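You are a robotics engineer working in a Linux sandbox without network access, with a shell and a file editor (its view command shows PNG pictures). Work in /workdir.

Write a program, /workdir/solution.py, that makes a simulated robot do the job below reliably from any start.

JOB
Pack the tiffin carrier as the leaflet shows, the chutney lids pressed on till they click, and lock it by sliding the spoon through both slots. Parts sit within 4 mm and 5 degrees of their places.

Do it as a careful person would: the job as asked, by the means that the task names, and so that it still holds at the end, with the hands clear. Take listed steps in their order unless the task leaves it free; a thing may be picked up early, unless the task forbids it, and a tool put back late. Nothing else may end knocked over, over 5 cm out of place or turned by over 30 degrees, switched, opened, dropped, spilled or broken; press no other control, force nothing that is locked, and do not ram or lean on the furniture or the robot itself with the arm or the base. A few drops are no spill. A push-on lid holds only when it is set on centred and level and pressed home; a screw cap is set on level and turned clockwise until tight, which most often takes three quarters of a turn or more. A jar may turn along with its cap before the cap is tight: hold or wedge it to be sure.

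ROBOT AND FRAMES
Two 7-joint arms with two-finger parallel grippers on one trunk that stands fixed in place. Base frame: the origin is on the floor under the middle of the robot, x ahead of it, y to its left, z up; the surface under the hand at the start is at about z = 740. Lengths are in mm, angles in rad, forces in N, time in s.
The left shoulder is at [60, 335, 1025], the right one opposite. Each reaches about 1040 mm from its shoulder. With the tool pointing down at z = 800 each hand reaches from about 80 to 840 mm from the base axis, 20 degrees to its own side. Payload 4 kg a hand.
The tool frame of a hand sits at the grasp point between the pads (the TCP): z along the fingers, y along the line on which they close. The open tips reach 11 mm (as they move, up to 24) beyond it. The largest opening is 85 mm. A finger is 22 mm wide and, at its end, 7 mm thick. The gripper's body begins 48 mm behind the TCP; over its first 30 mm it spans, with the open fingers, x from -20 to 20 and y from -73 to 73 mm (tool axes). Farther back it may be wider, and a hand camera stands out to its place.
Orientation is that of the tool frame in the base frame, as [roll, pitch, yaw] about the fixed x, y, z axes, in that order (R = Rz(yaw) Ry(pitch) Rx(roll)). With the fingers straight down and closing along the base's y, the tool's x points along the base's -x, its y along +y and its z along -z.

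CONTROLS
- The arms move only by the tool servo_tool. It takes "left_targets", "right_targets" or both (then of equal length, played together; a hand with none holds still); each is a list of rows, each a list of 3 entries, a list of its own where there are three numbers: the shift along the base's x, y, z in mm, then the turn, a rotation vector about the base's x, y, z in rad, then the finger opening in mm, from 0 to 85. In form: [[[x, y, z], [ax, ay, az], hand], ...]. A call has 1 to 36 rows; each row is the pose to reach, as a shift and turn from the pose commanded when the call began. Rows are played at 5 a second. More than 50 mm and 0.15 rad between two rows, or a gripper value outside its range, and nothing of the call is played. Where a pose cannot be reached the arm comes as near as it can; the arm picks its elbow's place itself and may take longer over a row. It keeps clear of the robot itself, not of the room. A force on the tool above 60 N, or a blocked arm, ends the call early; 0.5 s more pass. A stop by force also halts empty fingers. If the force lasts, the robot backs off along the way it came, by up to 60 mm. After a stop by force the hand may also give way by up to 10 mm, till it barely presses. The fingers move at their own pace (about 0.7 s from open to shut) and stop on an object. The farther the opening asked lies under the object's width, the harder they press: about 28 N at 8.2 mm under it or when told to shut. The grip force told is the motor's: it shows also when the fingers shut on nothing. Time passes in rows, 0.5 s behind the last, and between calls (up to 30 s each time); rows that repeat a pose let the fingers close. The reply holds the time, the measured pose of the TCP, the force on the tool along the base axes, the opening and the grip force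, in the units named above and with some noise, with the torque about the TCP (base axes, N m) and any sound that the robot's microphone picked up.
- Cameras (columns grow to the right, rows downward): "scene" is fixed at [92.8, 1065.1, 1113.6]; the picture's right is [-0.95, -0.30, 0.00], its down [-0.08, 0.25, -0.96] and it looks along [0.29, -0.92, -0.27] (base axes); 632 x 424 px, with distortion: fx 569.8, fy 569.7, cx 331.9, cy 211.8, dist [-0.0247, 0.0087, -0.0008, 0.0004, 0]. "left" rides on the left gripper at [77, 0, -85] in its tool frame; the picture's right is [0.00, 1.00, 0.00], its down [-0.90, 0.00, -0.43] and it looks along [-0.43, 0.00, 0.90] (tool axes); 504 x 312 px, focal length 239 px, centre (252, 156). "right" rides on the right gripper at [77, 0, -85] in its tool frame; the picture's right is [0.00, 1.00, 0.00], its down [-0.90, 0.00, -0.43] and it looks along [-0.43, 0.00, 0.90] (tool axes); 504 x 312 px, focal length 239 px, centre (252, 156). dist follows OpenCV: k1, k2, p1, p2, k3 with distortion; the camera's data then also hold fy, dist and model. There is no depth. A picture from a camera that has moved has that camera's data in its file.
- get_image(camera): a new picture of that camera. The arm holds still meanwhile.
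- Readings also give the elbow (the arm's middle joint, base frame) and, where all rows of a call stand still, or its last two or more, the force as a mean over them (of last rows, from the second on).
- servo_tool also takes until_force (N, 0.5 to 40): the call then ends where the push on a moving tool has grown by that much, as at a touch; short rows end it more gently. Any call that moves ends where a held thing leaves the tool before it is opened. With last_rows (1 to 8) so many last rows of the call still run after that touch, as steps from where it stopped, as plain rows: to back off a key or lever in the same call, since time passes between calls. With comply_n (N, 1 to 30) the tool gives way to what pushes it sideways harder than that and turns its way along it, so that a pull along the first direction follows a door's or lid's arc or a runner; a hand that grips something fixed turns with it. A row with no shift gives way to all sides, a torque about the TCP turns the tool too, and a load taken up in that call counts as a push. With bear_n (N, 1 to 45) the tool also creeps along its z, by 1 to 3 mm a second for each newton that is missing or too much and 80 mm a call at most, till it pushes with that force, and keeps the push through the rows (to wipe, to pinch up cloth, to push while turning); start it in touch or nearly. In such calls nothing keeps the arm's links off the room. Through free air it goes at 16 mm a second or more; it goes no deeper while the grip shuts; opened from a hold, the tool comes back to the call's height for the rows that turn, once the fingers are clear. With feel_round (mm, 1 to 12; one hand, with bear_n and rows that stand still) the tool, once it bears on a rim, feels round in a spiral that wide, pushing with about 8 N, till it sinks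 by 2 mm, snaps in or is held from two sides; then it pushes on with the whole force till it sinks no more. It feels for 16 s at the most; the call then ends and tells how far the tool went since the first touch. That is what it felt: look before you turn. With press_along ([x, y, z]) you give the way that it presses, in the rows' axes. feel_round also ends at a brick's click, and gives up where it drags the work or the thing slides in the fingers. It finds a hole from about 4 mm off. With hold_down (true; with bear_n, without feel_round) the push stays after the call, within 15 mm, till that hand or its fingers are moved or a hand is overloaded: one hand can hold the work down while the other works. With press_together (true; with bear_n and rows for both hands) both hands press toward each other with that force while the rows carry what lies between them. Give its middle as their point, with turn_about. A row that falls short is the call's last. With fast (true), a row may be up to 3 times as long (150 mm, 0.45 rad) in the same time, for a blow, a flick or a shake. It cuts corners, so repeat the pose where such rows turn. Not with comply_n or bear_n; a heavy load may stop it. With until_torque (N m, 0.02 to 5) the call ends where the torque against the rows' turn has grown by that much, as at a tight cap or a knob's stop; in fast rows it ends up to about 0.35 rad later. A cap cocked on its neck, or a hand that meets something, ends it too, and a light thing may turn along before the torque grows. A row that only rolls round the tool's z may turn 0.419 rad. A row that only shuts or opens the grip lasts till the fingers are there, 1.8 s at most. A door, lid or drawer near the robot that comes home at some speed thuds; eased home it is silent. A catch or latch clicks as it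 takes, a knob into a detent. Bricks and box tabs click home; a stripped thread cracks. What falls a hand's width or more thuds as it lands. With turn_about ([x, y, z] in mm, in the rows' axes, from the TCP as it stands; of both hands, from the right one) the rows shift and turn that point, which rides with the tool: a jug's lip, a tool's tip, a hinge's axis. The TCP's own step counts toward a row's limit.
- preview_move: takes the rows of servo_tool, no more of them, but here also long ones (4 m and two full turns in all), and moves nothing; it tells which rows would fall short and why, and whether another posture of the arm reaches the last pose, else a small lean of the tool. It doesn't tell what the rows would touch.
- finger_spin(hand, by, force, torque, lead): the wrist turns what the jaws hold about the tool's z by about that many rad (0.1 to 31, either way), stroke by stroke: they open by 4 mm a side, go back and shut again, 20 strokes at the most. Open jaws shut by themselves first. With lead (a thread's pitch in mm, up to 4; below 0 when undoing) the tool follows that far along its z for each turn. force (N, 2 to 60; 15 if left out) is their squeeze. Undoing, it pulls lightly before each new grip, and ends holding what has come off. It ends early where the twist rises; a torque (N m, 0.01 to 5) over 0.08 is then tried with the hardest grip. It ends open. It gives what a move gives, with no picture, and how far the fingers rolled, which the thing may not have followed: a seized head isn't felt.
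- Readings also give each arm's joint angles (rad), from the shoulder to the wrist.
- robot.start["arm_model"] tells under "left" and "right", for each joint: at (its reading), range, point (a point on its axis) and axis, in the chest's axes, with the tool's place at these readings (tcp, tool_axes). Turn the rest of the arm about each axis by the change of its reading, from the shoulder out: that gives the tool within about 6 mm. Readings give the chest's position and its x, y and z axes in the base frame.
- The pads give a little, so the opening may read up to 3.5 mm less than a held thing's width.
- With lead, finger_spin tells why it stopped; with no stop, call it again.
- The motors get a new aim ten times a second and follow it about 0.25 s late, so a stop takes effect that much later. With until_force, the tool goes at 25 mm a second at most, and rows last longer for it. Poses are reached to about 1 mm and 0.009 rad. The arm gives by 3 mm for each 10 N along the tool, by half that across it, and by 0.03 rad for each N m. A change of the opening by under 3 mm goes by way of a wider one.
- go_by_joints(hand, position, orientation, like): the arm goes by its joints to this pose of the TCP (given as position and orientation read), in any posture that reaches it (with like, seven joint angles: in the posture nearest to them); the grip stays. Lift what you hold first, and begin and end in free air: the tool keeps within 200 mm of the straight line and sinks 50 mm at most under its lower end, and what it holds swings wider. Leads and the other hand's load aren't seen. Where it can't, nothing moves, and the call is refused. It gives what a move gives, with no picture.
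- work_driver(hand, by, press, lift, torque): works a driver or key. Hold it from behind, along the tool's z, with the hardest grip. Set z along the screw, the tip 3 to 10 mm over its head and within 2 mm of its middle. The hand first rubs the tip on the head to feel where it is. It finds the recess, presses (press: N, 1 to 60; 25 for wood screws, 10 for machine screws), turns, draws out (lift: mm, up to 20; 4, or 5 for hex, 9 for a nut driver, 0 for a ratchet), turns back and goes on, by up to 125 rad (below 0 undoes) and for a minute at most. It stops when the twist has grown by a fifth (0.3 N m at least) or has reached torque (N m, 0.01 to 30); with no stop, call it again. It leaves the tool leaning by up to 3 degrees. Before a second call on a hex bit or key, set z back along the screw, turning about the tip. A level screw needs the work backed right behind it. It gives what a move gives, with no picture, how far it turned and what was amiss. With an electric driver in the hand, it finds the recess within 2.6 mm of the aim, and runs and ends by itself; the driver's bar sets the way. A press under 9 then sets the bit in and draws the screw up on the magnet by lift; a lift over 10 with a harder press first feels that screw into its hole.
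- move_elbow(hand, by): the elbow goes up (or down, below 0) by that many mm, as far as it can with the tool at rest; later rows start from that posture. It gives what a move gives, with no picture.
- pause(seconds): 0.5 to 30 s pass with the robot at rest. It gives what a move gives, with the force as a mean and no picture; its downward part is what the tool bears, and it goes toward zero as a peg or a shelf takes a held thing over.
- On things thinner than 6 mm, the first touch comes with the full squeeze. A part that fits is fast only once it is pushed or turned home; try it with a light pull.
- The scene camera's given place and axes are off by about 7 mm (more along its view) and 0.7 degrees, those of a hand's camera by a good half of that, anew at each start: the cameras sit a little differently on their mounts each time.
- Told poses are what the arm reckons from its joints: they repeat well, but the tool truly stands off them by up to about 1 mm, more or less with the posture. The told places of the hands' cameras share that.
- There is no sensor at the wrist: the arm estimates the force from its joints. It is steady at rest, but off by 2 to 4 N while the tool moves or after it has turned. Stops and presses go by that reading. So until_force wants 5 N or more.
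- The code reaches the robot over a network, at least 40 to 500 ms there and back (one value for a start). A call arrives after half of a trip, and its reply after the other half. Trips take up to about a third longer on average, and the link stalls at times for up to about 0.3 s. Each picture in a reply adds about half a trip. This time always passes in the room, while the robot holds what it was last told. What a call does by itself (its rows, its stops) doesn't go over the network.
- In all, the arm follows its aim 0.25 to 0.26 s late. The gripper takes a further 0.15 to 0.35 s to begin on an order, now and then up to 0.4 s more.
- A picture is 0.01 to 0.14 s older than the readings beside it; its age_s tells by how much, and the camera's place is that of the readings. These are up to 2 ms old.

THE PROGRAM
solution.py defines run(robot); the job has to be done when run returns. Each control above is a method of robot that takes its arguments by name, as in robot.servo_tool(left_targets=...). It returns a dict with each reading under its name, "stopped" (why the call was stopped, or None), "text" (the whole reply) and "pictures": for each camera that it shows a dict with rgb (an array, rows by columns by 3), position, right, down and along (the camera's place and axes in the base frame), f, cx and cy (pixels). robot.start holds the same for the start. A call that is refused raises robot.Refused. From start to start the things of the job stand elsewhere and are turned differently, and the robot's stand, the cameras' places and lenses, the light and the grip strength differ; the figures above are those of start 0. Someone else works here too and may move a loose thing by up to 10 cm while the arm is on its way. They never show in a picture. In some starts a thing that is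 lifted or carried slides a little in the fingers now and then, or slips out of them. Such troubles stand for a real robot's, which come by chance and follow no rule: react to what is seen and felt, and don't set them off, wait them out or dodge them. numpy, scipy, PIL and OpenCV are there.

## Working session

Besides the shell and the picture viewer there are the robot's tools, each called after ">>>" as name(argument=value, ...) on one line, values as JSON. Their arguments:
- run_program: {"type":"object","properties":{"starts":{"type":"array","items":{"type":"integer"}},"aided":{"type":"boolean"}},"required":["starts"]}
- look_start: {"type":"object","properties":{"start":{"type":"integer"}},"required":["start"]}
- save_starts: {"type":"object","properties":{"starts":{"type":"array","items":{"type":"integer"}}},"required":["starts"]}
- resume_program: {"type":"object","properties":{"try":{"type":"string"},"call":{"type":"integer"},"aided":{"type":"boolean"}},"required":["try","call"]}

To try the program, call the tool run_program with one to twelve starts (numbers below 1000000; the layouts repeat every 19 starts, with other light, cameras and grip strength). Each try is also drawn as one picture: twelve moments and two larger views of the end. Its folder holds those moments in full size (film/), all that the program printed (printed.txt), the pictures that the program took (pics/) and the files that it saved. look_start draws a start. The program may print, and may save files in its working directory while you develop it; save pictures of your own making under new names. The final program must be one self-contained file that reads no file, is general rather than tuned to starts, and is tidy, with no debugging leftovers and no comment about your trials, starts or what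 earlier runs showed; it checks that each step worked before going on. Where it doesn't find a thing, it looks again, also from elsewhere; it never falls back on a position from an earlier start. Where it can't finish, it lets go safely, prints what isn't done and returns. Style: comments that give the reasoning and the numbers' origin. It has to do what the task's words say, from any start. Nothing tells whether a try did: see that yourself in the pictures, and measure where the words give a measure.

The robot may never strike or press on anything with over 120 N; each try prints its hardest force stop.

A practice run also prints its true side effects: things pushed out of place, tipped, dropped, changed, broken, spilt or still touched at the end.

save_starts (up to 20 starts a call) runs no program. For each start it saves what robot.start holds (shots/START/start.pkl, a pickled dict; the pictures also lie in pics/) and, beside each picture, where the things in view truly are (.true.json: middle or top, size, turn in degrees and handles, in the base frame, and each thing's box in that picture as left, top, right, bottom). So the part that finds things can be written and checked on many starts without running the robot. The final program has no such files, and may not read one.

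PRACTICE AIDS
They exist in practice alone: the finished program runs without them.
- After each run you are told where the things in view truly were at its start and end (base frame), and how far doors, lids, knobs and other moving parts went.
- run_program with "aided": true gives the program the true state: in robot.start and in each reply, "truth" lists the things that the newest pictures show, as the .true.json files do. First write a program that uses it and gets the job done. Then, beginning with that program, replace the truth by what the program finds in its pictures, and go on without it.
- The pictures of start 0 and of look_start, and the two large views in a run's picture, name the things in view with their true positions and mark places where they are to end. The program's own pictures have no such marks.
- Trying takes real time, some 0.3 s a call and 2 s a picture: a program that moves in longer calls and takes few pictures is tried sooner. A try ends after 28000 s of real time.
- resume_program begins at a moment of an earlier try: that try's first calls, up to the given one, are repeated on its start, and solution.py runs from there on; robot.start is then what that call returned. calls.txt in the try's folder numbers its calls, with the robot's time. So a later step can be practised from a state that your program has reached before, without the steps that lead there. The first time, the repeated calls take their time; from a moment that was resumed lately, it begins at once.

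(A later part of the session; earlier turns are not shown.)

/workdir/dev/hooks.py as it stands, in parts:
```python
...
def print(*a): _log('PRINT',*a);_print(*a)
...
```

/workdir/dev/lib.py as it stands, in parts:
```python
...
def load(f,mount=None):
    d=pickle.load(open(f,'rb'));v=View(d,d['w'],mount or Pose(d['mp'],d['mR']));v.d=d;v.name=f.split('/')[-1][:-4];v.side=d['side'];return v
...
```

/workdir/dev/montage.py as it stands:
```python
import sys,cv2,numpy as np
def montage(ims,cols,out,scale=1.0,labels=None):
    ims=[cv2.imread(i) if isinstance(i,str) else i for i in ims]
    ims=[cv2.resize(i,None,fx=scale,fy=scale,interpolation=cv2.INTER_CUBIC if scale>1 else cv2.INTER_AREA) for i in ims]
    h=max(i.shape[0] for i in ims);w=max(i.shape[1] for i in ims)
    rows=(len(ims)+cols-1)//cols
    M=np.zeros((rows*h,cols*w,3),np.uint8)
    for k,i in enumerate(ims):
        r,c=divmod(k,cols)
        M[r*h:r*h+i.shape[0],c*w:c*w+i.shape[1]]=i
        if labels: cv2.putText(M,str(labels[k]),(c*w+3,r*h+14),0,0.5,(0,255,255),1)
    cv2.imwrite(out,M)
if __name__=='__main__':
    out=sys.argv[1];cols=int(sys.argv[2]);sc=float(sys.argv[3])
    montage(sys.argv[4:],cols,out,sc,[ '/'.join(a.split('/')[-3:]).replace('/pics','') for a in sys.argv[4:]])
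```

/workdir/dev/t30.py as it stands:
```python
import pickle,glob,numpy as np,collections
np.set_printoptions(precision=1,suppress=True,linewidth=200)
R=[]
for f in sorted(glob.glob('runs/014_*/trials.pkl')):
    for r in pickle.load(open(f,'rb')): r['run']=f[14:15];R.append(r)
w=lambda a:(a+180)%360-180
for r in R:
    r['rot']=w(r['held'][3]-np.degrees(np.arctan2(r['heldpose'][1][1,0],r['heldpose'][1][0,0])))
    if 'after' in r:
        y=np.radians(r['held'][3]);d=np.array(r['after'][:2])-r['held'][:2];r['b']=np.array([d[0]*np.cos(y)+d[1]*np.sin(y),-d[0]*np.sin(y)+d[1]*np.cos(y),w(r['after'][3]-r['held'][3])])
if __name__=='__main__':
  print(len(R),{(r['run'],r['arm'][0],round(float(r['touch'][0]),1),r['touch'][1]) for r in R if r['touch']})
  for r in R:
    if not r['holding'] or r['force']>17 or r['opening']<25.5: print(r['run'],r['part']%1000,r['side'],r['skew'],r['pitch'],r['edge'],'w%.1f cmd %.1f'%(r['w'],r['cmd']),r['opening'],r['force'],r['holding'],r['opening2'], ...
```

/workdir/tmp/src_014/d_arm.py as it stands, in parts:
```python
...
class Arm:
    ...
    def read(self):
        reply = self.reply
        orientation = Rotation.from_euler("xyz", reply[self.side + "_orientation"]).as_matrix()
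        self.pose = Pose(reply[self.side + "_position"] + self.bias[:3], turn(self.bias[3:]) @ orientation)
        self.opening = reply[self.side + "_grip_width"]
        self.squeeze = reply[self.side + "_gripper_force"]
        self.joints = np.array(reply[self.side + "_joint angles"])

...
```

```bash
cd /workdir && for r in 11 12 13 16 17 18; do echo "== $r"; for c in red yellow green; do grep "REL $c" runs/014_start$r/log.txt | tail -1 | cut -c1-330; done; grep -c NUDGED runs/014_start$r/log.txt; tail -1 runs/014_start$r/log.txt | cut -c1-100; done; cat dev/hooks.py
```

```text
== 11
1078s c497 REL red tin [412.0, 107.0, 774.0] -79.0 0 (0.3,-0.5 -1d t0|0.1,0.2 -4) (-0.6,0.8 -0d t0|-0.4,0.6 -6) (2.5,0.7 -3d t0|2.8,0.2 2) (0.3,1.2 -5d t0|1.1,1.5 -2) (-0.1,0.8 -5d t0|-0.0,1.2 -3) (-0.1,0.8 4d t0|0.2,0.4 4)
1374s c669 REL yellow tin [412.0, 108.0, 826.0] -80.0 0 (2.4,-0.0 -3d t2|1.5,-0.4 -0) (0.8,0.5 3d t2|1.0,0.4 2)
1655s c845 REL green tin [413.0, 109.0, 878.0] -80.0 0 (0.4,-0.5 -135d t0|-0.7,1.6 74) (-1.4,0.7 -38d t0|-1.6,1.5 76)
11
1977s c1060   sight spoon 0.52 [413.3  88.1 926.5] yaw -79.6 tilt 0.0 moved [-0.9  0.8  0.1] [ 0.  -
== 12
1074s c459 REL red tin [402.0, 153.0, 774.0] 180.0 0 (-0.8,1.1 -1d t0|-1.4,-0.1 0) (0.8,1.1 -0d t0|1.6,1.4 1) (0.0,0.6 -0d t0|-0.2,1.4 1) (0.3,1.9 -5d t0|0.1,3.1 -3) (0.0,1.0 4d t0|1.0,1.9 5) (1.0,1.0 -1d t0|1.7,0.9 3)
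1342s c599 REL yellow tin [403.0, 155.0, 826.0] 178.0 0 (-0.9,-0.0 1d t2|-0.8,-0.2 1) (-0.1,-1.0 1d t2|-1.0,-0.6 1)
1720s c785 REL green tin [402.0, 153.0, 878.0] 179.0 0 (0.0,-0.6 -130d t0|-0.1,-0.0 46) (0.0,-0.4 158d t0|0.5,0.0 180)
9
2207s c1053 ELBOW [-0.   0.1  0.6  1.5 -0.1  1.6  0.1]
== 13
1290s c526 REL red tin [411.0, 178.0, 774.0] -91.0 0 (1.8,0.3 -1d t0|2.1,0.6 1) (-1.1,1.5 -4d t0|0.1,1.4 -2) (2.3,0.8 -3d t0|2.8,-0.1 -7) (0.3,1.2 -5d t0|0.6,0.7 -6) (-1.0,0.7 2d t0|-0.7,0.8 3) (1.0,0.3 4d t0|0.5,-0.9 1)
1596s c675 REL yellow tin [411.0, 180.0, 826.0] -91.0 0 (0.6,-1.0 -1d t2|-0.0,-0.7 -0) (0.5,-2.0 1d t2|-0.4,-1.2 1)
1792s c783 REL green tin [411.0, 182.0, 878.0] -91.0 0 (1.0,-0.5 45d t0|-0.6,0.5 14) (-1.0,-0.5 160d t0|-0.6,-0.5 91)
11

== 16
1419s c593 REL red tin [359.0, 72.0, 774.0] -103.0 0 (0.0,0.4 -6d t0|0.1,0.6 -7) (0.6,1.5 2d t0|1.0,2.5 0) (1.0,0.2 -1d t0|0.5,-0.3 5) (-0.5,1.3 -1d t0|-0.8,1.6 4) (1.1,-0.1 0d t0|1.1,-0.2 -3) (-1.9,-1.1 -4d t108|-0.9,0.6 -170)
1738s c756 REL yellow tin [358.0, 70.0, 826.0] -102.0 0 (-0.1,-0.5 -1d t2|0.1,-1.1 -0) (-0.7,-0.7 -1d t2|-0.4,-0.2 -2)
2029s c907 REL green tin [358.0, 71.0, 878.0] -101.0 0 (0.2,1.0 14d t0|-0.0,0.0 105) (-1.6,0.8 -143d t0|-1.6,0.6 106)
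9

== 17
1386s c585 REL red tin [480.0, 154.0, 774.0] -85.0 0 (4.2,1.1 -2d t0|4.4,1.7 -13) (-0.3,3.0 -0d t0|-0.1,3.6 0) (-3.3,1.9 -29d t150|-2.8,-0.3 179) (-2.5,3.0 -13d t0|-1.7,3.9 -10) (-0.1,0.8 2d t0|1.0,1.5 -3) (-0.1,0.8 -7d t1|-0.1,1.8 -7)
1735s c764 REL yellow tin [479.0, 154.0, 826.0] -85.0 0 (2.2,-0.1 -3d t2|2.0,0.2 -2) (0.9,0.8 0d t2|1.1,0.9 1)
1949s c879 REL green tin [480.0, 152.0, 878.0] -85.0 0 (-0.1,-0.2 -49d t0|0.4,-0.6 90) (0.1,0.2 -126d t0|0.0,0.3 90)
13

== 18
1060s c501 REL red tin [491.0, 54.0, 774.0] -93.0 0 (1.0,1.2 -4d t0|1.7,0.2 -6) (0.3,-0.3 -3d t0|0.2,0.4 -9) (0.4,1.5 -1d t0|0.5,1.8 6) (-0.8,1.4 -5d t0|1.1,0.7 -10) (1.1,-0.7 -4d t0|1.8,0.9 -4) (2.0,1.4 -5d t0|1.3,1.7 1)
1308s c649 REL yellow tin [490.0, 53.0, 826.0] -94.0 0 (-0.6,-2.0 2d t2|-0.2,-0.9 1) (-0.3,-0.1 -2d t2|-0.2,0.7 -2)
1484s c761 REL green tin [489.0, 54.0, 878.0] -93.0 0 (-0.0,-0.7 -112d t0|-0.4,-0.6 89) (0.1,-0.3 44d t0|0.4,-0.0 -45)
13
1795s c973   sight spoon 0.57 [488.   31.9 927. ] yaw -93.2 tilt 0.0 moved [-0.7 -0.1  0.1] [ 0.  -0


# ---- development hooks (not part of the final program)
import pickle as _pk, sys as _sys, time as _time, traceback as _tb
np.set_printoptions(precision=1, suppress=True, linewidth=200)
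_S=dict(n=0,truth=[],t=0,calls=0,t0=_time.time());_logf=open('log.txt','w')
def _log(*a):
    _logf.write(f"{_S['t']:.0f}s c{_S['calls']} "+' '.join(str(x) for x in a)+'\n');_logf.flush()
_print=print
def print(*a): _log('PRINT',*a);_print(*a)
def _who(k=2,n=2): return '_'.join(_sys._getframe(j).f_code.co_name for j in range(k+n-1,k-1,-1)).replace('<','').replace('>','')
class _Robot:
    def __init__(s,r): s.r=r;s.start=r.start;s.Refused=r.Refused
    def __getattr__(s,n):
        def f(**k):
            rep=getattr(s.r,n)(**k);_S['calls']+=1;_S['t']=rep.get('time_s',_S['t']);_S['rep']=rep
            if n=='move_elbow': _log('ELBOW',np.array(rep[k['hand']+'_joint angles']))
            if n=='get_image': _S['truth']=rep.get('truth') or []
            if rep.get('stopped'): _log('STOP',rep['stopped'][:200])
            for key in rep:
                if 'sound' in key or 'hear' in key or 'micro' in key: _log('SOUND',key,rep[key])
            if 'bear_n' in k or _S['calls']==1: _log('TEXT',list(rep.keys()) if _S['calls']==1 else '',' | '.join(l for l in rep['text'].split('\n') if not any(w in l for w in ('joint ang','elbow','chest','orientation')))[:900])
            return rep
        return f
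_look0=Arm.look
def _look(self):
    v=_look0(self);rep=_S['rep']
    name=f"v{_S['n']:03d}_{self.side[0]}_{_who()}";_S['n']+=1
    _pk.dump(dict(rep['pictures'][self.side],w=self.opening,mp=self.mount.p,mR=self.mount.R,side=self.side,truth=rep.get('truth'),q=self.joints,t=_S['t'],state=_state()),open(name+'.pkl','wb'))
    v.name=name;_log('look',name,self.pose.p,_ypr(self.pose),'w',self.opening,'q3',self.joints[2].round(1))
    return v
Arm.look=_look
def _ypr(h): return (Rotation.from_matrix(h.R@FINGERS_DOWN.T).as_euler('ZYX')*[1,-1,1]/DEG).round().astype(int)
_NM={'frame':'frame','red tin':'red-b','yellow tin':'yellow-b','green tin':'green-b','tiffin lid':'tiffin lid','spoon':'spoon','pakoda':'pakoda','egg':'egg','red pot':'tomato','green pot':'mint','green pot lid':'green pot lid','red pot lid':'red pot lid'}
def _vs_truth(part,pose):
    T=[t for t in _S['truth'] if _NM.get(part.name,'?') in t['name']]
    if not T: return ''
    t=min(T,key=lambda t:apart(pose.p,t['centre']));c=pose@(Z*t['size'][2]/2*(part.name not in('spoon','egg')))
    return f"err {c-t['centre']} yaw {wrap(pose.yaw/DEG-t['yaw'],360/min(part.turns,1000)):.1f} ttilt {t['tilt']} dip {pose.dip/DEG:.1f}"
_sight0=Part.sight
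def _sight(self,views,guess,*a,**k):
    pose,score=_sight0(self,views,guess,*a,**k)
    if len(views)<=2 and (_who(2,1) not in('take_stock','sighting') or score<.45):
        d=guess.inv@pose
        _log('  sight',self.name,f'{score:.2f}',pose.p,f'yaw {pose.yaw/DEG:.1f} tilt {pose.tilt/DEG:.1f} moved',pose.p-guess.p,turn_vector(d.R)/DEG,_vs_truth(self,pose))
    return pose,score
Part.sight=_sight
_held0=Part.sight_held
def _held(self,view,guess):
    pose,score=_held0(self,view,guess)
    _log('  held',self.name,f'{score:.2f} moved',pose.p-guess.p,_vs_truth(self,pose))
    return pose,score
Part.sight_held=_held
def _rel(berths):
    B=_S['P'].bench;T=_S['truth'];top=[t for t in T if _NM[B.top.name] in t['name']]
    if not top: return
    F=facing(Pose.flat(top[0]['centre'],top[0]['yaw']*DEG),B.top.pose.yaw);out=[]
    for b in berths:
        Q=[t for t in T if _NM[b.parts[0].name] in t['name'] and apart((F@b.places[0]).p,t['centre'])<20]
        if Q:
            m,q=min((((F@q).inv@Pose.flat(Q[0]['centre'],Q[0]['yaw']*DEG),q) for q in b.places),key=lambda m:abs(m[0].yaw))
            e=(B.top.pose@q).inv@b.part.pose if b.part else Pose()
            out.append(f"({m.p[0]:.1f},{m.p[1]:.1f} {m.yaw/DEG:.0f}d t{Q[0]['tilt']}|{e.p[0]:.1f},{e.p[1]:.1f} {e.yaw/DEG:.0f})")
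    _log('REL',B.top.name,top[0]['centre'],top[0]['yaw'],top[0]['tilt'],*out)
def _wrapm(cls,name,after):
    f0=getattr(cls,name)
    def f(self,*a,**k):
        r=f0(self,*a,**k);after(self,r,*a);return r
    setattr(cls,name,f)
_wrapm(Arm,'feel_to',lambda s,r,*a:_log('  feel_to left',round(r,1),s.pose.p-a[0].p,'z',s.pose.p[2].round(1),'F',s.reply[s.side+'_wrist_force']))
_wrapm(Arm,'set_grip',lambda s,r,*a:a[0]<85 and (s.squeeze>1 or _who(3,1)!='close_on') and _log('  grip',round(float(a[0]),1),'->',s.opening,s.reply[s.side+'_gripper_force'],'F',s.reply[s.side+'_wrist_force']))
_wrapm(Bench,'note_stack',lambda s,r,*a:_log('  frame',_vs_truth(s.frame,s.frame.pose)))
_wrapm(Packer,'take_stock',lambda s,r,*a:_rel(*a))
_wrapm(Part,'colouring',lambda s,r,*a:r<.7 and _log('  colouring',s.name,round(r,2)))
_wrapm(Hands,'nudge',lambda s,r,*a:_log('NUDGED',a[0].name,a[1].goal.p-a[0].pose.p,round(wrap(a[1].goal.yaw-a[0].pose.yaw)/DEG,1),_ypr(a[1].take),round(a[1].cost,1)))
_wrapm(Hands,'inspect',lambda s,r,*a:_log('INSPECTED',a[0].name,_vs_truth(a[0],a[0].pose)))
def _watched(s,r,*a):
    p=s.arm.pose@s.arm.held;T={t['name']:(t['centre'],t['yaw'],t['tilt']) for t in _S['truth'] if 'spoon' in t['name'] or 'frame' in t['name']}
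    _log('WATCH moved',round(r,1),'aim',s.aim.p,'tip',(s.frame.inv@p)@(SPOON_TIP*X),'dip',round(p.dip/DEG,2),'held',s.arm.held.inv.p,round(s.arm.held.inv.dip/DEG,2),*T.values())
_wrapm(Threader,'watch',_watched)
_plan0=plan_move
def plan_move(*a):
    t=_time.time();p,d=_plan0(*a);_log('PLAN',a[1].name,p.arm.side,'direct' if d else 'RELAY',round(p.cost,1),_ypr(p.take),'goal',p.goal.p,f'{_time.time()-t:.1f}s real {_time.time()-_S["t0"]:.0f}');return p,d
def _parts(B): return [B.frame,*B.tins.values(),B.cover,B.spoon,*B.pakodas,*B.eggs,*B.pots.values(),*B.caps.values()]
def _state():
    P=_S['P'];B=P.bench;A=_parts(B);pr=lambda p:(p.p,p.R) if p else None
    return dict(strength=[a.strength for a in P.hands.arms],poses=[pr(p.pose) for p in A],packed=[A.index(p) for p in B.packed],top=A.index(B.top),trays={k:pr(v) for k,v in B.trays.items()},fixed=B.fixed.astype(np.float32),
        arms=[(pr(a.mount),a.bias.copy(),a.grip,A.index(a.load) if a.load else None,pr(a.held)) for a in P.hands.arms],arm=P.hands.arms.index(P.hands.arm),calls=_S['calls'])
def _restore(P,d):
    B=P.bench;A=_parts(B);po=lambda q:Pose(*q) if q else None
    for p,q in zip(A,d['poses']): p.pose=po(q)
    for a,q in zip(P.hands.arms,d['strength']): a.strength=q
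    B.packed=[A[k] for k in d['packed']];B.loose=[p for p in A if p not in B.packed];B.top=A[d['top']];B.trays={k:po(v) for k,v in d['trays'].items()};B.fixed=d['fixed'].astype(float)
    for a,(m,b,g,l,h) in zip(P.hands.arms,d['arms']): a.mount,a.bias,a.grip,a.load,a.held=po(m),b,g,(None if l is None else A[l]),po(h)
    P.hands.arm=P.hands.arms[d['arm']]
_init0=Packer.__init__
def _init(self,robot): _S['P']=self;_init0(self,robot)
Packer.__init__=_init
_run0=run
def run(robot):
    try: _main(_Robot(robot))
    except Exception: _log(_tb.format_exc());_print(_tb.format_exc()[-300:])
    _print('sim',_S['t'],'real',round(_time.time()-_S['t0']),'pics',_S['n'])
_main=_run0
```

```bash
cd /workdir && cat dev/t31.py; python - <<'E'
import pickle
G=pickle.load(open('tmp/G.pkl','rb'))
print(len(G),G[0])
E
grep PRINT runs/014_start8/log.txt | cut -c1-150
```

```text
import glob,re,sys,numpy as np,pickle
exec(open('dev/lib.py').read())
G=[]
for run in sorted(glob.glob('runs/01[34]_*')):
    if run[-8:] in('3_start3','_start38'): continue
    g=None;pak=False
    for l in open(f'{run}/log.txt'):
        if ' look v' in l:
            cur=l.split()[3]
            if 'hover' in cur: g=None;pak=False
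        if 'sight pakoda' in l and 'hover' in cur and 'err' in l:
            v=load(f'{run}/{cur}.pkl');p=np.array(re.findall(r'\[([^\]]*)\]',l)[0].split(),float);t=min([t for t in v.d['truth'] if 'pak' in t['name']],key=lambda t:apart(t['centre'],p))
            h=Pose.flat(p,t['yaw']*DEG).inv@v.tool;e=Rotation.from_matrix(h.R@FINGERS_DOWN.T).as_euler('ZYX')*[1,-1,1]/DEG
            g=dict(run=run[5:].replace('_start',':'),t=l.split()[0],yaw=e[0],pitch=e[1],steps=[],slip=None,z0=t['centre'][2]-12,R=h.R,h=h.p);G.append(g)
        if g and 'feel_to' in l and 'z' not in g: g['z']=float(l.split(' z ')[1].split()[0])
        if g and ' grip ' in l and 'z' in g and not g.get('done'): a=l.split();g['steps'].append((float(a[3]),float(a[5]),float(a[6])))
        if g and ' look v' in l and 'hover' not in cur: g['done']=1
        if g and ('left the tool' in l or 'slipped' in l) and not g['slip']: g['slip']=l.split()[0]+' '+' '.join(l.split()[5:7]);g['done']=1
G=[g for g in G if g['steps']]
for g in G:
    H=Pose([*g['h'][:2],g['z']-g['z0']],g['R']);tip=H@(0,0,tip_reach(28));ax=H.R[:,0];s=-(tip[:2]@ax[:2])/(ax[:2]@ax[:2]);g['edge']=tip[2]+s*ax[2]
pickle.dump(G,open('tmp/G.pkl','wb'))
for g in G:
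    if g['slip'] or max(s[2] for s in g['steps'])>17 or g['steps'][-1][2]<3: print(g['run'],g['t'],f"yaw {g['yaw']:.0f} p {g['pitch']:.0f} e {g['edge']:.1f}",*[f'{c}>{o}/{f:.0f}' for c,o,f in g['steps'][1:]],g['slip'])
print(len(G))
216 {'run': '013:39', 't': '229s', 'yaw': np.float64(-0.5210071165954813), 'pitch': np.float64(-22.28877809721755), 'steps': [(28.7, 29.2, 1.5), (25.6, 28.3, 6.8), (22.5, 27.9, 12.4)], 'slip': None, 'z0': 740.0, 'R': array([[-9.25245766e-01,  7.63597778e-03, -3.79291398e-01],
       [ 8.41375962e-03,  9.99964526e-01, -3.93071297e-04],
       [ 3.79274941e-01, -3.55495420e-03, -9.25277191e-01]]), 'h': array([ 9.10608767e+00, -1.37676929e-02,  7.97472682e+01]), 'z': 769.1, 'done': 1, 'edge': np.float64(7.18022937799398)}
251s c112 PRINT the pakoda slipped out of the fingers
370s c164 PRINT the fingers did not close on the pakoda
501s c221 PRINT the frame is not where it was
717s c316 PRINT the frame is not where it was
859s c378 PRINT the frame is not where it was
996s c438 PRINT the frame is not where it was
1122s c497 PRINT the frame is not where it was
1256s c556 PRINT the frame is not where it was
1393s c616 PRINT the frame is not where it was
1393s c616 PRINT Not done: pakodas in it, yellow tin on it, eggs in it, green tin on it, chutney pots in it, lid on the green pot, lid on the red pot,
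```

```bash
cd /workdir && cat dev/x5.py; cat src/b_shapes.py; grep -n "PAKODA" -A8 src/g_colour.py | head -50; cat > dev/t32.py <<'E'
import sys;sys.path.insert(0,'dev')
from t30 import *
import collections
def st(a): a=np.array(a);return f'{a.mean():5.1f}±{a.std():.1f}'
for key in (('side','pitch','edge'),('mode',),('skew',)):
    D=collections.defaultdict(list)
    for r in R:
        if r['holding'] and 'b' in r and abs(r['rot'])<20: D[tuple(r[k] for k in key)].append(r)
    for k in sorted(D):
        v=D[k];print(k,len(v),'open',st([r['opening'] for r in v]),'F',st([r['force'] for r in v]),'rot',st([r['rot'] for r in v]),'b',*[st([r['b'][i] for r in v]) for i in range(3)])
E
python dev/t32.py
```

```text
def _trials(P):
    H,B=P.hands,P.bench;rng=np.random.default_rng(int(B.frame.pose.p[0]*1000)%9973);out=[]
    def tr(part,z=None):
        t=min([t for t in _S['truth'] if 'pak' in t['name']],key=lambda t:apart(part.pose.p,t['centre']));return [*t['centre'],t['yaw'],t['tilt']]
    def options(part,arm):
        O=nearby(B.obstacles(part),part.pose.p);o=[]
        for side,skew,pitch,edge in itertools.product((0,180),(-20,-10,0,0,10,20),(-22.5,0,22.5),(4,5.5,7.5)):
            g=dome_pinch(edge,(side+skew)*DEG,pitch*DEG,4*np.sign(pitch),0)
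            if ways_to_take(arm,part,part.pose,g,O)[0][0]<4: o.append((side,skew,pitch,edge,g))
        return o
    for part in sorted(B.pakodas,key=lambda p:-apart(B.obstacles(p),p.pose.p).min())[:4]:
      try:
        H.inspect(part);home=part.pose;arm=max(H.arms,key=lambda a:len(options(part,a)));opts=options(part,arm)
        if len(opts)<20: continue
        sel=sorted([opts[k] for k in rng.choice(len(opts),19)],key=lambda o:o[0]);touch=None
        for k,(side,skew,pitch,edge,g) in enumerate(sel):
            if _S['t']>1750: return
            plan=Plan(0,arm,g,g.hand,home);w=g.width
            v=H.hover(plan,part.pose,w+14);seen,sc=part.sight([v],part.pose,12,0.1);part.pose=seen;t0=tr(part)
            if out and out[-1]['part']==id(part): out[-1].update(after=t0,seen_after=[*seen.p,seen.yaw/DEG]);_pk.dump(out,open('trials.pkl','wb'))
            if apart(t0[:3],seen.p)>8: break
            if k==18: break
            part.pose=B.resting(part,Pose.flat(seen.p,t0[3]*DEG))
            if touch is None and pitch==0:
                arm.feel_to(part.pose@g.hand+-12*Z);arm.settle();touch=(lowest(arm.pose,arm.opening)-part.pose.p[2],arm.reply[arm.side+'_wrist_force'][2]);arm.move(arm.pose+20*Z);arm.settle();_log('TOUCH',touch,arm.reply[arm.side+'_wrist_force'][2])
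            arm.feel_to(part.pose@g.hand);h0=part.pose.inv@arm.pose.p-g.hand.p;arm.close_on(w,14)
            rec=dict(part=id(part),arm=arm.side,side=side,skew=skew,pitch=pitch,edge=edge,w=w,opening=arm.opening,force=arm.squeeze,cmd=arm.grip,h0=h0,h1=part.pose.inv@arm.pose.p-g.hand.p,before=t0,touch=touch,v0=v.name)
            held=g.hand.inv+(arm.pose.inv@part.pose.p-g.hand.inv.p)*[1,0,1]
            drop=FINGER_FLOOR-TIN_FLOOR-lowest(g.hand,w);rel=B.resting(part,home)@held.inv+drop*Z
            arm.move(arm.pose+HOVER*Z,60);arm.move(rel,40);rec['holding']=arm.is_holding();rec['opening2']=arm.opening
            v=arm.look();part.pose=B.resting(part,home);e=v.tool@held;mode=rng.choice([3.3,7,14])
            rec.update(held=tr(part),v1=v.name,heldpose=(e.p,e.R),drop=drop,mode=mode);out.append(rec);H.let_go(mode)
      except Exception as e: _log('TRIAL',_tb.format_exc());H.get_clear()
_steps0=Packer.steps
def _steps(self):
    self.attempt(lambda:0);S=_steps0(self);k=_layout(self.bench);_log('LAYOUT',k)
    return [('trials',_trials,self)] if k<8 else S
Packer.steps=_steps
_clear0=Hands.get_clear
def _clear(self):
    if _S['t']>2300: raise RuntimeError('time')
    _clear0(self)
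Hands.get_clear=_clear
# ---------------------------------------------------------------- the hand's shape

def tip_reach(opening):
    """How far the tips stand beyond the TCP. They swing on 57 mm links: 11 mm open, 24 shut."""
    return np.sqrt(57.0 ** 2 - (opening / 2 - 6.0) ** 2) - 32.7


@functools.lru_cache(256)
def finger_boxes(opening):
    """Both fingers as (low, high) corners in tool axes, measured with the other hand's camera."""
    half, tip = opening / 2, tip_reach(opening)
    boxes = [((-11, half, tip - 38), (11, half + 7.5, tip)),                # pad
             ((-8, half, tip - 38), (8, half + 13.5, tip - 6.5)),           # its backing
             ((-14, half, tip - 44), (14, half + 18, tip - 38))]            # its joint
    for share in (0.25, 0.5, 0.75, 1.0):                                    # the slanting links
        out = half + 30 + share * max(37 - half, 0)
        bottom = tip - 43 + (share - 0.25) * (-25 - tip)
        thick = 14 if share == 0.25 else 19.5
        boxes.append(((-thick, min(half, 25), -92), (thick, out, bottom)))
    boxes = np.array(boxes, float)
    return np.concatenate([boxes, np.sort(boxes * [1, -1, 1], axis=1)])


BODY_BOXES = np.array([((-21, -42, -100), (21, 42, -47)),       # palm
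                       ((-30, -40, -100), (30, 40, -78)),
                       ((-57, -14, -122), (-30, 14, -82)),      # plug
                       ((63, -15, -116), (100, 15, -82)),       # camera
                       ((30, -15, -128), (70, 15, -104)),       # its bracket
                       ((0, -47, -175), (78, 47, -137)),        # the wrist's sensor housing
                       ((-55, -55, -370), (55, 55, -245))], float)  # wrist joint
WRIST_RADIUS = 39.0  # from 100 mm behind the TCP


@functools.lru_cache(256)
def hand_points(opening):
    """Corners and midpoints of all the hand's boxes."""
    boxes = np.concatenate([finger_boxes(opening), BODY_BOXES])
    shares = np.array(list(itertools.product((0, 0.5, 1), repeat=3)))
    return (boxes[:, :1] + shares * (boxes[:, 1:] - boxes[:, :1])).reshape(-1, 3)


def lowest(hand, opening):
    return (hand @ hand_points(opening))[:, 2].min()


def clearance(pose, opening, points, enough=12.0):
    """The least distance between the hand and any of the points."""
    local = pose.inv @ points
    local = local[(abs(local - [20, 0, -170]) < np.add([80, 73, 195], enough)).all(1)]
    boxes = np.concatenate([finger_boxes(opening), BODY_BOXES])[:, :, None]
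    gaps = np.linalg.norm(np.maximum(np.maximum(boxes[:, 0] - local, local - boxes[:, 1]), 0), axis=2)
    wrist = np.maximum(apart(local, 0) - WRIST_RADIUS, local[:, 2] + 100)
    return min(gaps.min(initial=enough), wrist.min(initial=enough))


7:PAKODA_LUMPS = np.array([
8-    (-4.4, 6.9, 0), (-10.6, -9.2, 0.4), (-13.8, -0.9, 1.2), (-9.3, -11.4, 2.5), (-14.4, -3.9, 2.6),
9-    (13.3, 4.8, 3.5), (13.4, -7.9, 3.8), (-1.2, -14, 4.2), (-12.7, -9.2, 4.4), (9, -13.8, 5),
10-    (-16.3, 2.3, 5.5), (-2.2, 13.3, 6.4), (-10.8, 10, 7.2), (3.6, -15, 8.4), (8.1, -14.5, 8.5),
11-    (7.4, 14, 9), (-7.8, -12.9, 9.4), (16.5, -3.6, 10.2), (9.4, 12.4, 10.8), (11.1, -13, 11.1),
12-    (16.3, 2.5, 11.3), (15.8, -6.5, 11.9), (-5.2, 13.3, 12.2), (1.7, 14.3, 12.6), (-13.2, 8.2, 12.6),
13-    (-15.5, -2.5, 12.8), (-9.5, -9.7, 15), (15.3, 2.4, 15.6), (-13.8, 2.6, 15.8), (-8, 10.4, 16.8),
14-    (1.2, 12.6, 17.1), (4.5, -11.5, 18.4), (7.5, -8.3, 20), (7.9, 5.9, 20.2), (8.8, -4.1, 20.9),
15-    (1.8, -9.7, 21.1)])
(0, -22.5, 4) 6 open  27.3±1.8 F  10.2±1.1 rot   2.5±3.1 b   2.5±1.2   2.2±0.8   0.8±2.0
(0, -22.5, 5.5) 5 open  27.9±0.7 F   9.0±2.9 rot   1.2±2.1 b   0.5±1.5   1.2±0.9  -1.0±3.3
(0, -22.5, 7.5) 6 open  27.3±0.6 F   8.3±1.4 rot  -1.3±3.7 b   0.6±0.9   1.4±1.1  -1.8±1.3
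(0, 0, 4) 7 open  27.3±1.4 F  11.4±2.8 rot  -0.7±4.1 b   0.7±0.8   2.1±1.1  -1.6±1.6
(0, 0, 5.5) 12 open  28.0±0.6 F  10.5±3.6 rot   1.0±3.6 b   0.5±1.0   2.2±0.9   1.3±3.3
(0, 0, 7.5) 7 open  27.7±0.5 F  11.4±2.6 rot   1.2±2.9 b   0.5±0.8   2.3±0.8   2.3±3.0
(0, 22.5, 4) 7 open  28.5±0.7 F  10.1±1.7 rot  -0.7±0.6 b   1.7±0.8   2.3±1.1  -2.9±2.6
(0, 22.5, 5.5) 14 open  27.8±1.0 F  10.4±2.1 rot  -0.1±2.5 b   1.1±0.7   2.7±1.6  -0.3±4.0
(0, 22.5, 7.5) 14 open  27.0±0.7 F   9.0±2.7 rot  -1.7±4.2 b   1.0±1.0   1.0±1.8  -0.2±3.6
(180, -22.5, 4) 1 open  28.1±0.0 F  11.4±0.0 rot  -0.3±0.0 b   1.8±0.0   1.3±0.0  -1.0±0.0
(180, -22.5, 5.5) 7 open  28.4±0.6 F  11.9±0.8 rot  -1.9±4.3 b   1.1±0.8   3.3±1.3  -0.7±3.4
(180, -22.5, 7.5) 10 open  27.0±0.7 F  10.2±2.3 rot  -2.2±3.3 b  17.4±50.0   1.8±3.2 -14.6±44.2
(180, 0, 4) 7 open  28.1±0.3 F  11.7±3.4 rot   1.6±1.4 b   0.1±0.9   1.5±1.0   1.0±3.7
(180, 0, 5.5) 12 open  28.1±0.6 F  10.2±2.6 rot   1.8±2.7 b   0.9±0.5   2.1±0.6  -1.3±2.4
(180, 0, 7.5) 5 open  27.7±1.3 F  13.1±5.5 rot   0.2±1.9 b   0.7±1.1   1.4±0.8  -1.2±1.3
(180, 22.5, 5.5) 1 open  26.0±0.0 F   7.5±0.0 rot  -1.1±0.0 b   0.6±0.0   1.9±0.0  -6.0±0.0
(180, 22.5, 7.5) 2 open  25.8±0.2 F   8.7±0.8 rot   2.1±1.5 b   0.4±0.9   1.0±0.4  -0.5±2.5
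(np.float64(3.3),) 44 open  27.8±0.9 F  10.2±2.6 rot   0.4±2.3 b   0.9±0.9   1.8±1.5  -0.6±3.0
(np.float64(7.0),) 29 open  27.7±1.1 F   9.8±2.5 rot   0.7±2.7 b   0.9±1.1   2.1±1.2  -0.1±3.2
(np.float64(14.0),) 50 open  27.5±1.0 F  10.8±3.2 rot  -0.7±4.4 b   4.3±23.3   2.1±1.8  -3.3±20.8
(-20,) 24 open  28.5±0.8 F  11.8±3.1 rot  -1.6±2.1 b   7.6±33.3   2.2±2.5 -10.0±28.7
(-10,) 20 open  27.7±0.9 F   9.8±2.4 rot  -4.0±4.1 b   0.7±0.7   2.3±1.5  -1.9±3.2
(0,) 42 open  27.3±0.8 F   9.5±2.4 rot   0.4±1.6 b   1.5±0.8   1.7±1.3   0.2±1.6
(10,) 14 open  27.8±0.8 F   9.1±2.4 rot   1.5±1.5 b   1.2±1.1   2.0±1.1   0.1±2.5
(20,) 23 open  27.4±1.2 F  11.8±2.8 rot   3.6±2.6 b  -0.1±0.9   1.9±0.9   3.4±1.9
```

```bash
cd /workdir && ls shots/0 shots/0/* start0/pics | head -30; python - <<'E'
import json,glob
f=glob.glob('shots/0/**/*scene*.true.json',recursive=True)[0]
d=json.load(open(f))
T=d if isinstance(d,list) else d.get('things',d)
for t in T[:40]:
    if isinstance(t,dict) and ('pak' in t.get('name','') and '1' not in t['name']): continue
    print(str(t)[:260])
E
cat src/g_colour.py | sed -n 1,6p; sed -n 16,60p src/g_colour.py; grep -n "DIVIDER\|TIN_" src/f_steel.py | head
```

```text
shots/0/start.pkl

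shots/0:
pics
start.pkl

shots/0/pics:
000_left.json
000_left.png
000_left.true.json
000_right.json
000_right.png
000_right.true.json
000_scene.json
000_scene.png
000_scene.true.json

start0/pics:
000_left.json
000_left.png
000_right.json
000_right.png
000_scene.json
000_scene.png
{'name': 'tiffin frame', 'centre': [383.0, 121.0, 845.0], 'size': [145.0, 145.0, 210.0], 'yaw': 9.0, 'tilt': 0, 'foot_top_z': [740.0, 950.0], 'box': [298, 152, 384, 271]}
{'name': 'red-banded tin', 'centre': [474.0, 320.0, 772.0], 'size': [160.0, 136.0, 56.0], 'yaw': -90.0, 'tilt': 0, 'foot_top_z': [744.0, 800.0], 'box': [201, 254, 292, 320]}
{'name': 'yellow-banded tin', 'centre': [324.0, 490.0, 772.0], 'size': [160.0, 136.0, 56.0], 'yaw': -90.0, 'tilt': 0, 'foot_top_z': [744.0, 800.0], 'box': [241, 307, 357, 404]}
{'name': 'green-banded tin', 'centre': [324.0, 320.0, 772.0], 'size': [160.0, 136.0, 56.0], 'yaw': -90.0, 'tilt': 0, 'foot_top_z': [744.0, 800.0], 'box': [294, 264, 388, 333]}
{'name': 'hard-boiled egg', 'centre': [526.0, -372.0, 760.0], 'size': [55.0, 40.0, 40.0], 'yaw': 33.0, 'tilt': 20, 'foot_top_z': [732.0, 788.0], 'box': [333, 184, 352, 200]}
{'name': 'hard-boiled egg', 'centre': [247.0, -362.0, 760.0], 'size': [55.0, 40.0, 40.0], 'yaw': -73.0, 'tilt': 20, 'foot_top_z': [732.0, 788.0], 'box': [439, 191, 457, 208]}
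{'name': 'mint chutney pot', 'centre': [433.0, -24.0, 760.0], 'size': [46.0, 46.0, 32.0], 'yaw': -147.0, 'tilt': 0, 'foot_top_z': [744.0, 776.0], 'box': [327, 221, 349, 241]}
{'name': 'tomato chutney pot', 'centre': [437.0, -107.0, 760.0], 'size': [46.0, 46.0, 32.0], 'yaw': -90.0, 'tilt': 0, 'foot_top_z': [744.0, 776.0], 'box': [337, 212, 357, 230]}
{'name': 'tiffin lid', 'centre': [474.0, 490.0, 755.0], 'size': [160.0, 136.0, 22.0], 'yaw': -90.0, 'tilt': 0, 'foot_top_z': [744.0, 766.0], 'box': [134, 321, 241, 388]}
{'name': 'locking spoon', 'centre': [501.0, -144.0, 757.0], 'size': [225.0, 32.0, 8.0], 'yaw': -90.0, 'tilt': 0, 'foot_top_z': [753.0, 761.0], 'box': [307, 202, 343, 229]}
# ---------------------------------------------------------------- the coloured parts

TINTS = {"pakoda": (0.42, 0.5), "egg": (0.31, 0.17), "red": (0.75, -0.05), "green": (-0.54, 0.32)}
POT_RADIUS, POT_HEIGHT, CAP_RADIUS, CAP_HEIGHT, CAP_SEAT = 22.4, 32.0, 26.0, 10.0, 24.5
EGG_DIPS = (2 * DEG, 20 * DEG)  # the slopes at which an egg comes to rest
# All pakodas have the same lumps; this hull was fitted to their outlines from all sides.


def lathe(*profile):
    """Points on a round thing, given (radius, z) pairs."""
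    return np.concatenate([ring(radius, z)[:, 0] for radius, z in profile])


def pakoda_surface():
    """To the fingers a pakoda is a smooth dome, 24 high on a foot of 34 by 30."""
    return lathe(*[(15 * np.cos(a), 24 * np.sin(a)) for a in np.linspace(0, 1.4, 6)]) * [17 / 15, 1, 1]


def egg_surface():
    """Its origin is its middle, x runs to its pointed end."""
    along, around = np.meshgrid(np.linspace(0, np.pi, 25), np.linspace(0, 2 * np.pi, 24, endpoint=False))
    radius = 21 * np.sin(along) * (1 - 0.08 * np.cos(along))
    return np.dstack([27.4 * np.cos(along), radius * np.cos(around), radius * np.sin(around)]).reshape(-1, 3)


def find_patches(views, tint, z, smallest, largest):
    """Middles of the patches of a tint, seen on a level plane, whose radius lies in this range."""
    places = np.dstack(np.meshgrid(np.arange(120, 860, 2), np.arange(-620, 760, 2), z)).astype(float)
    amount = sum(sample(view.tinted(tint).rgb[..., 0] * view.clear, view.project(places)) for view in views)
    count = sum(view.sees(places).astype(int) for view in views)
    mask = (amount > 50 * np.maximum(count, 1)).astype(np.uint8)
    outlines, family = cv2.findContours(mask, cv2.RETR_CCOMP, cv2.CHAIN_APPROX_SIMPLE)
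    for k, outline in enumerate(outlines):  # a highlight makes a hole
        if family[0, k, 3] >= 0 and cv2.contourArea(outline) < 500:
            cv2.drawContours(mask, outlines, k, 1, -1)
    radius = 2 * cv2.GaussianBlur(cv2.distanceTransform(mask, cv2.DIST_L2, 5), (0, 0), 1)
    peaks = (radius == cv2.dilate(radius, np.ones((19, 19)))) & (radius > smallest) & (radius < largest)
    return places[peaks]


4:TIN_RADIUS, TIN_HEIGHT, TIN_FLOOR, DIVIDER_TOP, LUG_TOP = 68.0, 56.0, 6.0, 20.5, 49.0
6:TIN_BORE = 64.0  # as the fingers feel it
15:DIVIDERS = {  # end points, from above
29:    inside = [line(a, b, 5) + DIVIDER_TOP * Z + side * np.cross(Z, unit(b - a))
30:              for a, b in DIVIDERS[colour] for side in (-0.8, 0.8)]
35:        at_rim = points + (eye - points) * ((TIN_HEIGHT - points[:, 2:]) / (eye[2] - points[:, 2:]))
36:        return inside[apart(at_rim, 0) < TIN_RADIUS - 4]
47:    return np.concatenate([ring(TIN_RADIUS, COVER_TOP), ring(KNOB_RADIUS, KNOB_TOP), lug_edges(COVER_TOP)])
72:                                       cover @ ring(TIN_RADIUS, COVER_TOP, 8)])
```

```bash
cd /workdir && for r in runs/0*; do n=$(grep -c "PLAN" $r/log.txt 2>/dev/null); s=$(grep "slipped out" $r/log.txt 2>/dev/null| awk '{printf "%s:%s%s ",$1,$5,($6=="slipped"?"":$6)}'); [ "${n:-0}" -gt 0 ] && echo -n "${r:5} n=$n $s| " | sed 's/_start/:/'; done; echo; for r in 8 16 17; do grep -B6 "slipped out" runs/014_start$r/log.txt | grep -v feel_to | cut -c1-170; done
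```

```text
008:0 n=7 | 008:24 n=6 | 008:27 n=1 | 008:29 n=3 | 010:0 n=11 | 010:1 n=6 | 010:2 n=9 | 010:24 n=8 | 010:27 n=8 | 010:29 n=7 | 010:3 n=8 554s:pakoda 742s:pakoda 936s:pakoda 1209s:pakoda | 010:4 n=7 | 010:6 n=13 585s:redtin | 011:0 n=5 | 011:1 n=7 | 011:10 n=5 | 011:16 n=8 168s:redtin 274s:redtin | 011:5 n=8 | 011:8 n=8 | 012:38 n=16 414s:pakoda 891s:pakoda | 012:39 n=5 | 012:40 n=12 | 012:41 n=12 | 012:42 n=8 610s:pakoda | 012:43 n=12 | 012:44 n=10 743s:pakoda 953s:pakoda 1097s:pakoda | 012:45 n=9 | 013:39 n=10 | 013:40 n=13 | 013:42 n=10 425s:pakoda 1166s:pakoda | 013:43 n=12 | 013:44 n=12 270s:pakoda 1088s:pakoda | 013:46 n=15 | 013:47 n=3 | 014:11 n=20 | 014:12 n=21 | 014:13 n=20 | 014:16 n=22 262s:pakoda 1062s:pakoda | 014:17 n=20 681s:pakoda | 014:18 n=17 | 014:8 n=11 251s:pakoda | 
242s c107   grip 31.1 -> 31.2 0.0 F [-0.4, 0.6, 0.7]
243s c108   grip 28.0 -> 28.8 0.1 F [-0.3, 0.3, 0.4]
244s c109   grip 24.9 -> 27.2 5.2 F [-0.4, -0.1, 0.6]
251s c112 STOP stopped in row 12 (left hand): the held thing left the tool; the commanded pose is now the measured one
251s c112 SOUND heard thud
251s c112 PRINT the pakoda slipped out of the fingers
247s c105   sight pakoda 0.78 [ 377.6 -395.7  740.1] yaw 120.6 tilt 0.0 moved [-0.1  0.5  0. ] [-0.   0.  -2.5] err [-0.4 -2.7  0.1] yaw -4.4 ttilt 0 dip 0.0
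252s c107   grip 31.5 -> 31.2 0.0 F [-0.7, -1.9, 0.0]
254s c108   grip 28.4 -> 29.1 2.2 F [-0.8, -1.9, 0.0]
255s c109   grip 25.3 -> 28.1 9.9 F [-0.8, -1.8, -0.2]
262s c112 STOP stopped in row 10 (left hand): the held thing left the tool; the commanded pose is now the measured one
262s c112 PRINT the pakoda slipped out of the fingers
--
1052s c445   grip 31.4 -> 31.2 0.0 F [0.3, -1.0, 0.1]
1054s c446   grip 28.3 -> 28.9 1.1 F [0.5, -1.0, -0.1]
1055s c447   grip 25.2 -> 27.6 8.8 F [0.6, -1.2, 0.0]
1062s c450 STOP stopped in row 11 (left hand): the held thing left the tool; the commanded pose is now the measured one
1062s c450 SOUND heard thud
1062s c450 PRINT the pakoda slipped out of the fingers
671s c278   grip 30.9 -> 31.3 0.0 F [2.8, 1.2, -0.9]
673s c279   grip 27.8 -> 28.4 0.7 F [3.2, 1.5, -0.9]
675s c280   grip 24.7 -> 27.3 9.8 F [3.2, 1.3, -1.3]
681s c283 STOP stopped in row 6 (right hand): the held thing left the tool; the commanded pose is now the measured one
681s c283 SOUND heard thud
681s c283 PRINT the pakoda slipped out of the fingers
```

```bash
cd /workdir && cat dev/lib.py; cat > dev/t33.py <<'E'
import glob,re,sys,numpy as np,pickle
for run in sorted(glob.glob('runs/01*')):
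    L=open(f'{run}/log.txt').read().split('\n')
    if not any('pakoda slipped' in l for l in L): continue
    seen={}
    for f in sorted(glob.glob(f'{run}/v*.pkl')):
        d=pickle.load(open(f,'rb'))
        for t in d.get('truth') or []:
            if 'pak' in t['name'] and t['tilt']>8:
                k=(round(t['centre'][0]/8),round(t['centre'][1]/8),round(t['tilt']/6))
                if 'check_load' in f: continue
                seen.setdefault(k,[d['t'],t['centre'],t['yaw'],t['tilt'],[]])[4].append(f.split('/')[-1][1:4]+('*' if 'overview' not in f else ''))
    print(run[5:],[l.split()[0] for l in L if 'pakoda slipped' in l])
    for v in seen.values(): print('   ',int(v[0]),[int(x) for x in v[1]],v[2],v[3],' '.join(x[:-1] for x in v[4] if '*' in x)[:40])
E
python dev/t33.py
```

```text
import glob,pickle,sys,time,os
DBG={};PADW=3
for _f in sorted(glob.glob('/workdir/src/[a-y]_*.py')): exec(compile(open(_f).read(),_f,'exec'))
np.set_printoptions(precision=2,suppress=True,linewidth=200)
sys.path.insert(0,'/workdir/dev')
from montage import montage
def load(f,mount=None):
    d=pickle.load(open(f,'rb'));v=View(d,d['w'],mount or Pose(d['mp'],d['mR']));v.d=d;v.name=f.split('/')[-1][:-4];v.side=d['side'];return v
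def loadall(pat): return [load(f) for f in sorted(glob.glob(pat))]
def overlay(v,sets,scale=3,box=None,gamma=1):
    im=cv2.resize(v.rgb[...,::-1],None,fx=scale,fy=scale,interpolation=cv2.INTER_CUBIC).clip(0,255)
    im=(255*(im/255)**gamma).astype(np.uint8).copy()
    cols=[(0,0,255),(0,255,0),(255,0,255),(0,255,255),(255,255,0),(255,0,0)]
    allp=[]
    for k,P in enumerate(sets):
        P=np.asarray(P,float)
        if P.ndim==3: P=P[:,0]
        uv=v.project(P) if P.shape[-1]==3 else P
        allp.append(uv.reshape(-1,2))
        for u in uv.reshape(-1,2):
            if abs(u).max()<3000: cv2.circle(im,tuple((((u+.5)*scale-.5)*16).astype(int).tolist()),12,cols[k%6],-1,cv2.LINE_AA,4)
    if isinstance(box,str):
        a=np.concatenate(allp);lo=np.clip(a.min(0)-15,0,[490,300]);hi=np.clip(a.max(0)+15,lo+10,[504,312]);box=[*lo,*hi]
    if box is not None: b=(np.array(box)*scale).astype(int);im=im[b[1]:b[3],b[0]:b[2]]
    return im
def tiles(ims,cols,out,size=400,labels=None):
    o=[]
    w,h=(size,size) if np.isscalar(size) else size
    for k,im in enumerate(ims):
        s=min(w/im.shape[1],h/im.shape[0]);r=cv2.resize(im,None,fx=s,fy=s,interpolation=cv2.INTER_AREA if s<1 else cv2.INTER_CUBIC)[:h,:w]
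        t=np.zeros((h,w,3),np.uint8);t[:r.shape[0],:r.shape[1]]=r
        if labels: cv2.putText(t,str(labels[k]),(2,12),0,.42,(0,255,255))
        o.append(t)
    while len(o)%cols:o.append(o[0]*0)
    cv2.imwrite(out,np.vstack([np.hstack(o[i:i+cols]) for i in range(0,len(o),cols)]))

def survey(s):
    C=pickle.load(open('/workdir/dev/cal7.pkl','rb'))
    return [load(f,Pose(*C[s,f.split('/')[-1][5]])) for f in sorted(glob.glob(f'/workdir/runs/007_start{s}/v*.pkl'))]
def truth(s):
    T=[]
    for v in survey(s)[::-1]:
        for t in v.d['truth']:
            if not any(u['name']==t['name'] and apart(np.array(u['centre']),t['centre'])<15 for u in T): T.append(t)
    return T
def ortho(v,P,ra,rb,res,step=10,gamma=1,A=X,B=Y):
    a,b=np.meshgrid(np.arange(ra[0],ra[1]+1e-6,res),np.arange(rb[0],rb[1]+1e-6,res))
    im=sample(v.rgb,v.project(P@(a[...,None]*A+b[...,None]*B)),cv2.INTER_CUBIC)[...,::-1].clip(0,255)
    im=(255*(im/255)**gamma).astype(np.uint8).copy()
    if not step: return im
    ov=im.copy()
    xs=np.arange(np.ceil(ra[0]/step)*step,ra[1],step);ys=np.arange(np.ceil(rb[0]/step)*step,rb[1],step)
    for x in xs: u=int(round((x-ra[0])/res));cv2.line(ov,(u,0),(u,9999),(0,255,255),1)
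    for y in ys: u=int(round((y-rb[0])/res));cv2.line(ov,(0,u),(9999,u),(0,255,255),1)
    im=cv2.addWeighted(im,.75,ov,.25,0)
    for x in xs: cv2.putText(im,'%g'%x,(int((x-ra[0])/res)+1,10),0,.33,(0,0,255))
    for y in ys: cv2.putText(im,'%g'%y,(0,int((y-rb[0])/res)-1),0,.33,(0,0,255))
    return im
def old(n,h='r',r=3):
    d=pickle.load(open(f'/workdir/runs/00{r}_start0/{n}.pkl','rb'));C=pickle.load(open('/workdir/dev/cal7.pkl','rb'))
    v=View(d,d['w'],Pose(*C[0,h]));v.d=d;return v
010_start3 ['554s', '742s', '936s', '1209s']
011_start3 ['416s', '473s']
    358 [403, 40, 767] -143.0 13 038
011_start6 ['305s', '419s', '727s', '842s']
012_start38 ['414s', '891s']
012_start42 ['610s']
012_start44 ['743s', '953s', '1097s']
    753 [531, 135, 787] 164.0 80 067 068 069 076 077 078 085 086 087 088 
    1109 [620, -83, 754] 90.0 159 096 097 098
    1223 [601, 172, 762] 138.0 159 101 108 115 122 129 136
013_start42 ['425s', '1166s']
013_start44 ['270s', '1088s']
014_start16 ['262s', '1062s']
    1074 [400, -120, 756] -114.0 108 074 075 076 077 078
    1257 [298, -113, 756] -108.0 108 079 080
    1332 [312, 73, 764] -16.0 108 083 084
    1369 [314, 77, 764] -17.0 108 085 086 087 088 089 095 096 097 098 101 
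014_start17 ['681s']
    697 [415, -11, 754] -143.0 150 055 056 057
    838 [457, 193, 762] -88.0 150 060 061 064 065 066 069 070 071 072 073 
    874 [451, 190, 762] -88.0 150 062 063
014_start8 ['251s']
    264 [437, -27, 750] 178.0 159 030 031 032 039 040 041 049 050 051 054 
```

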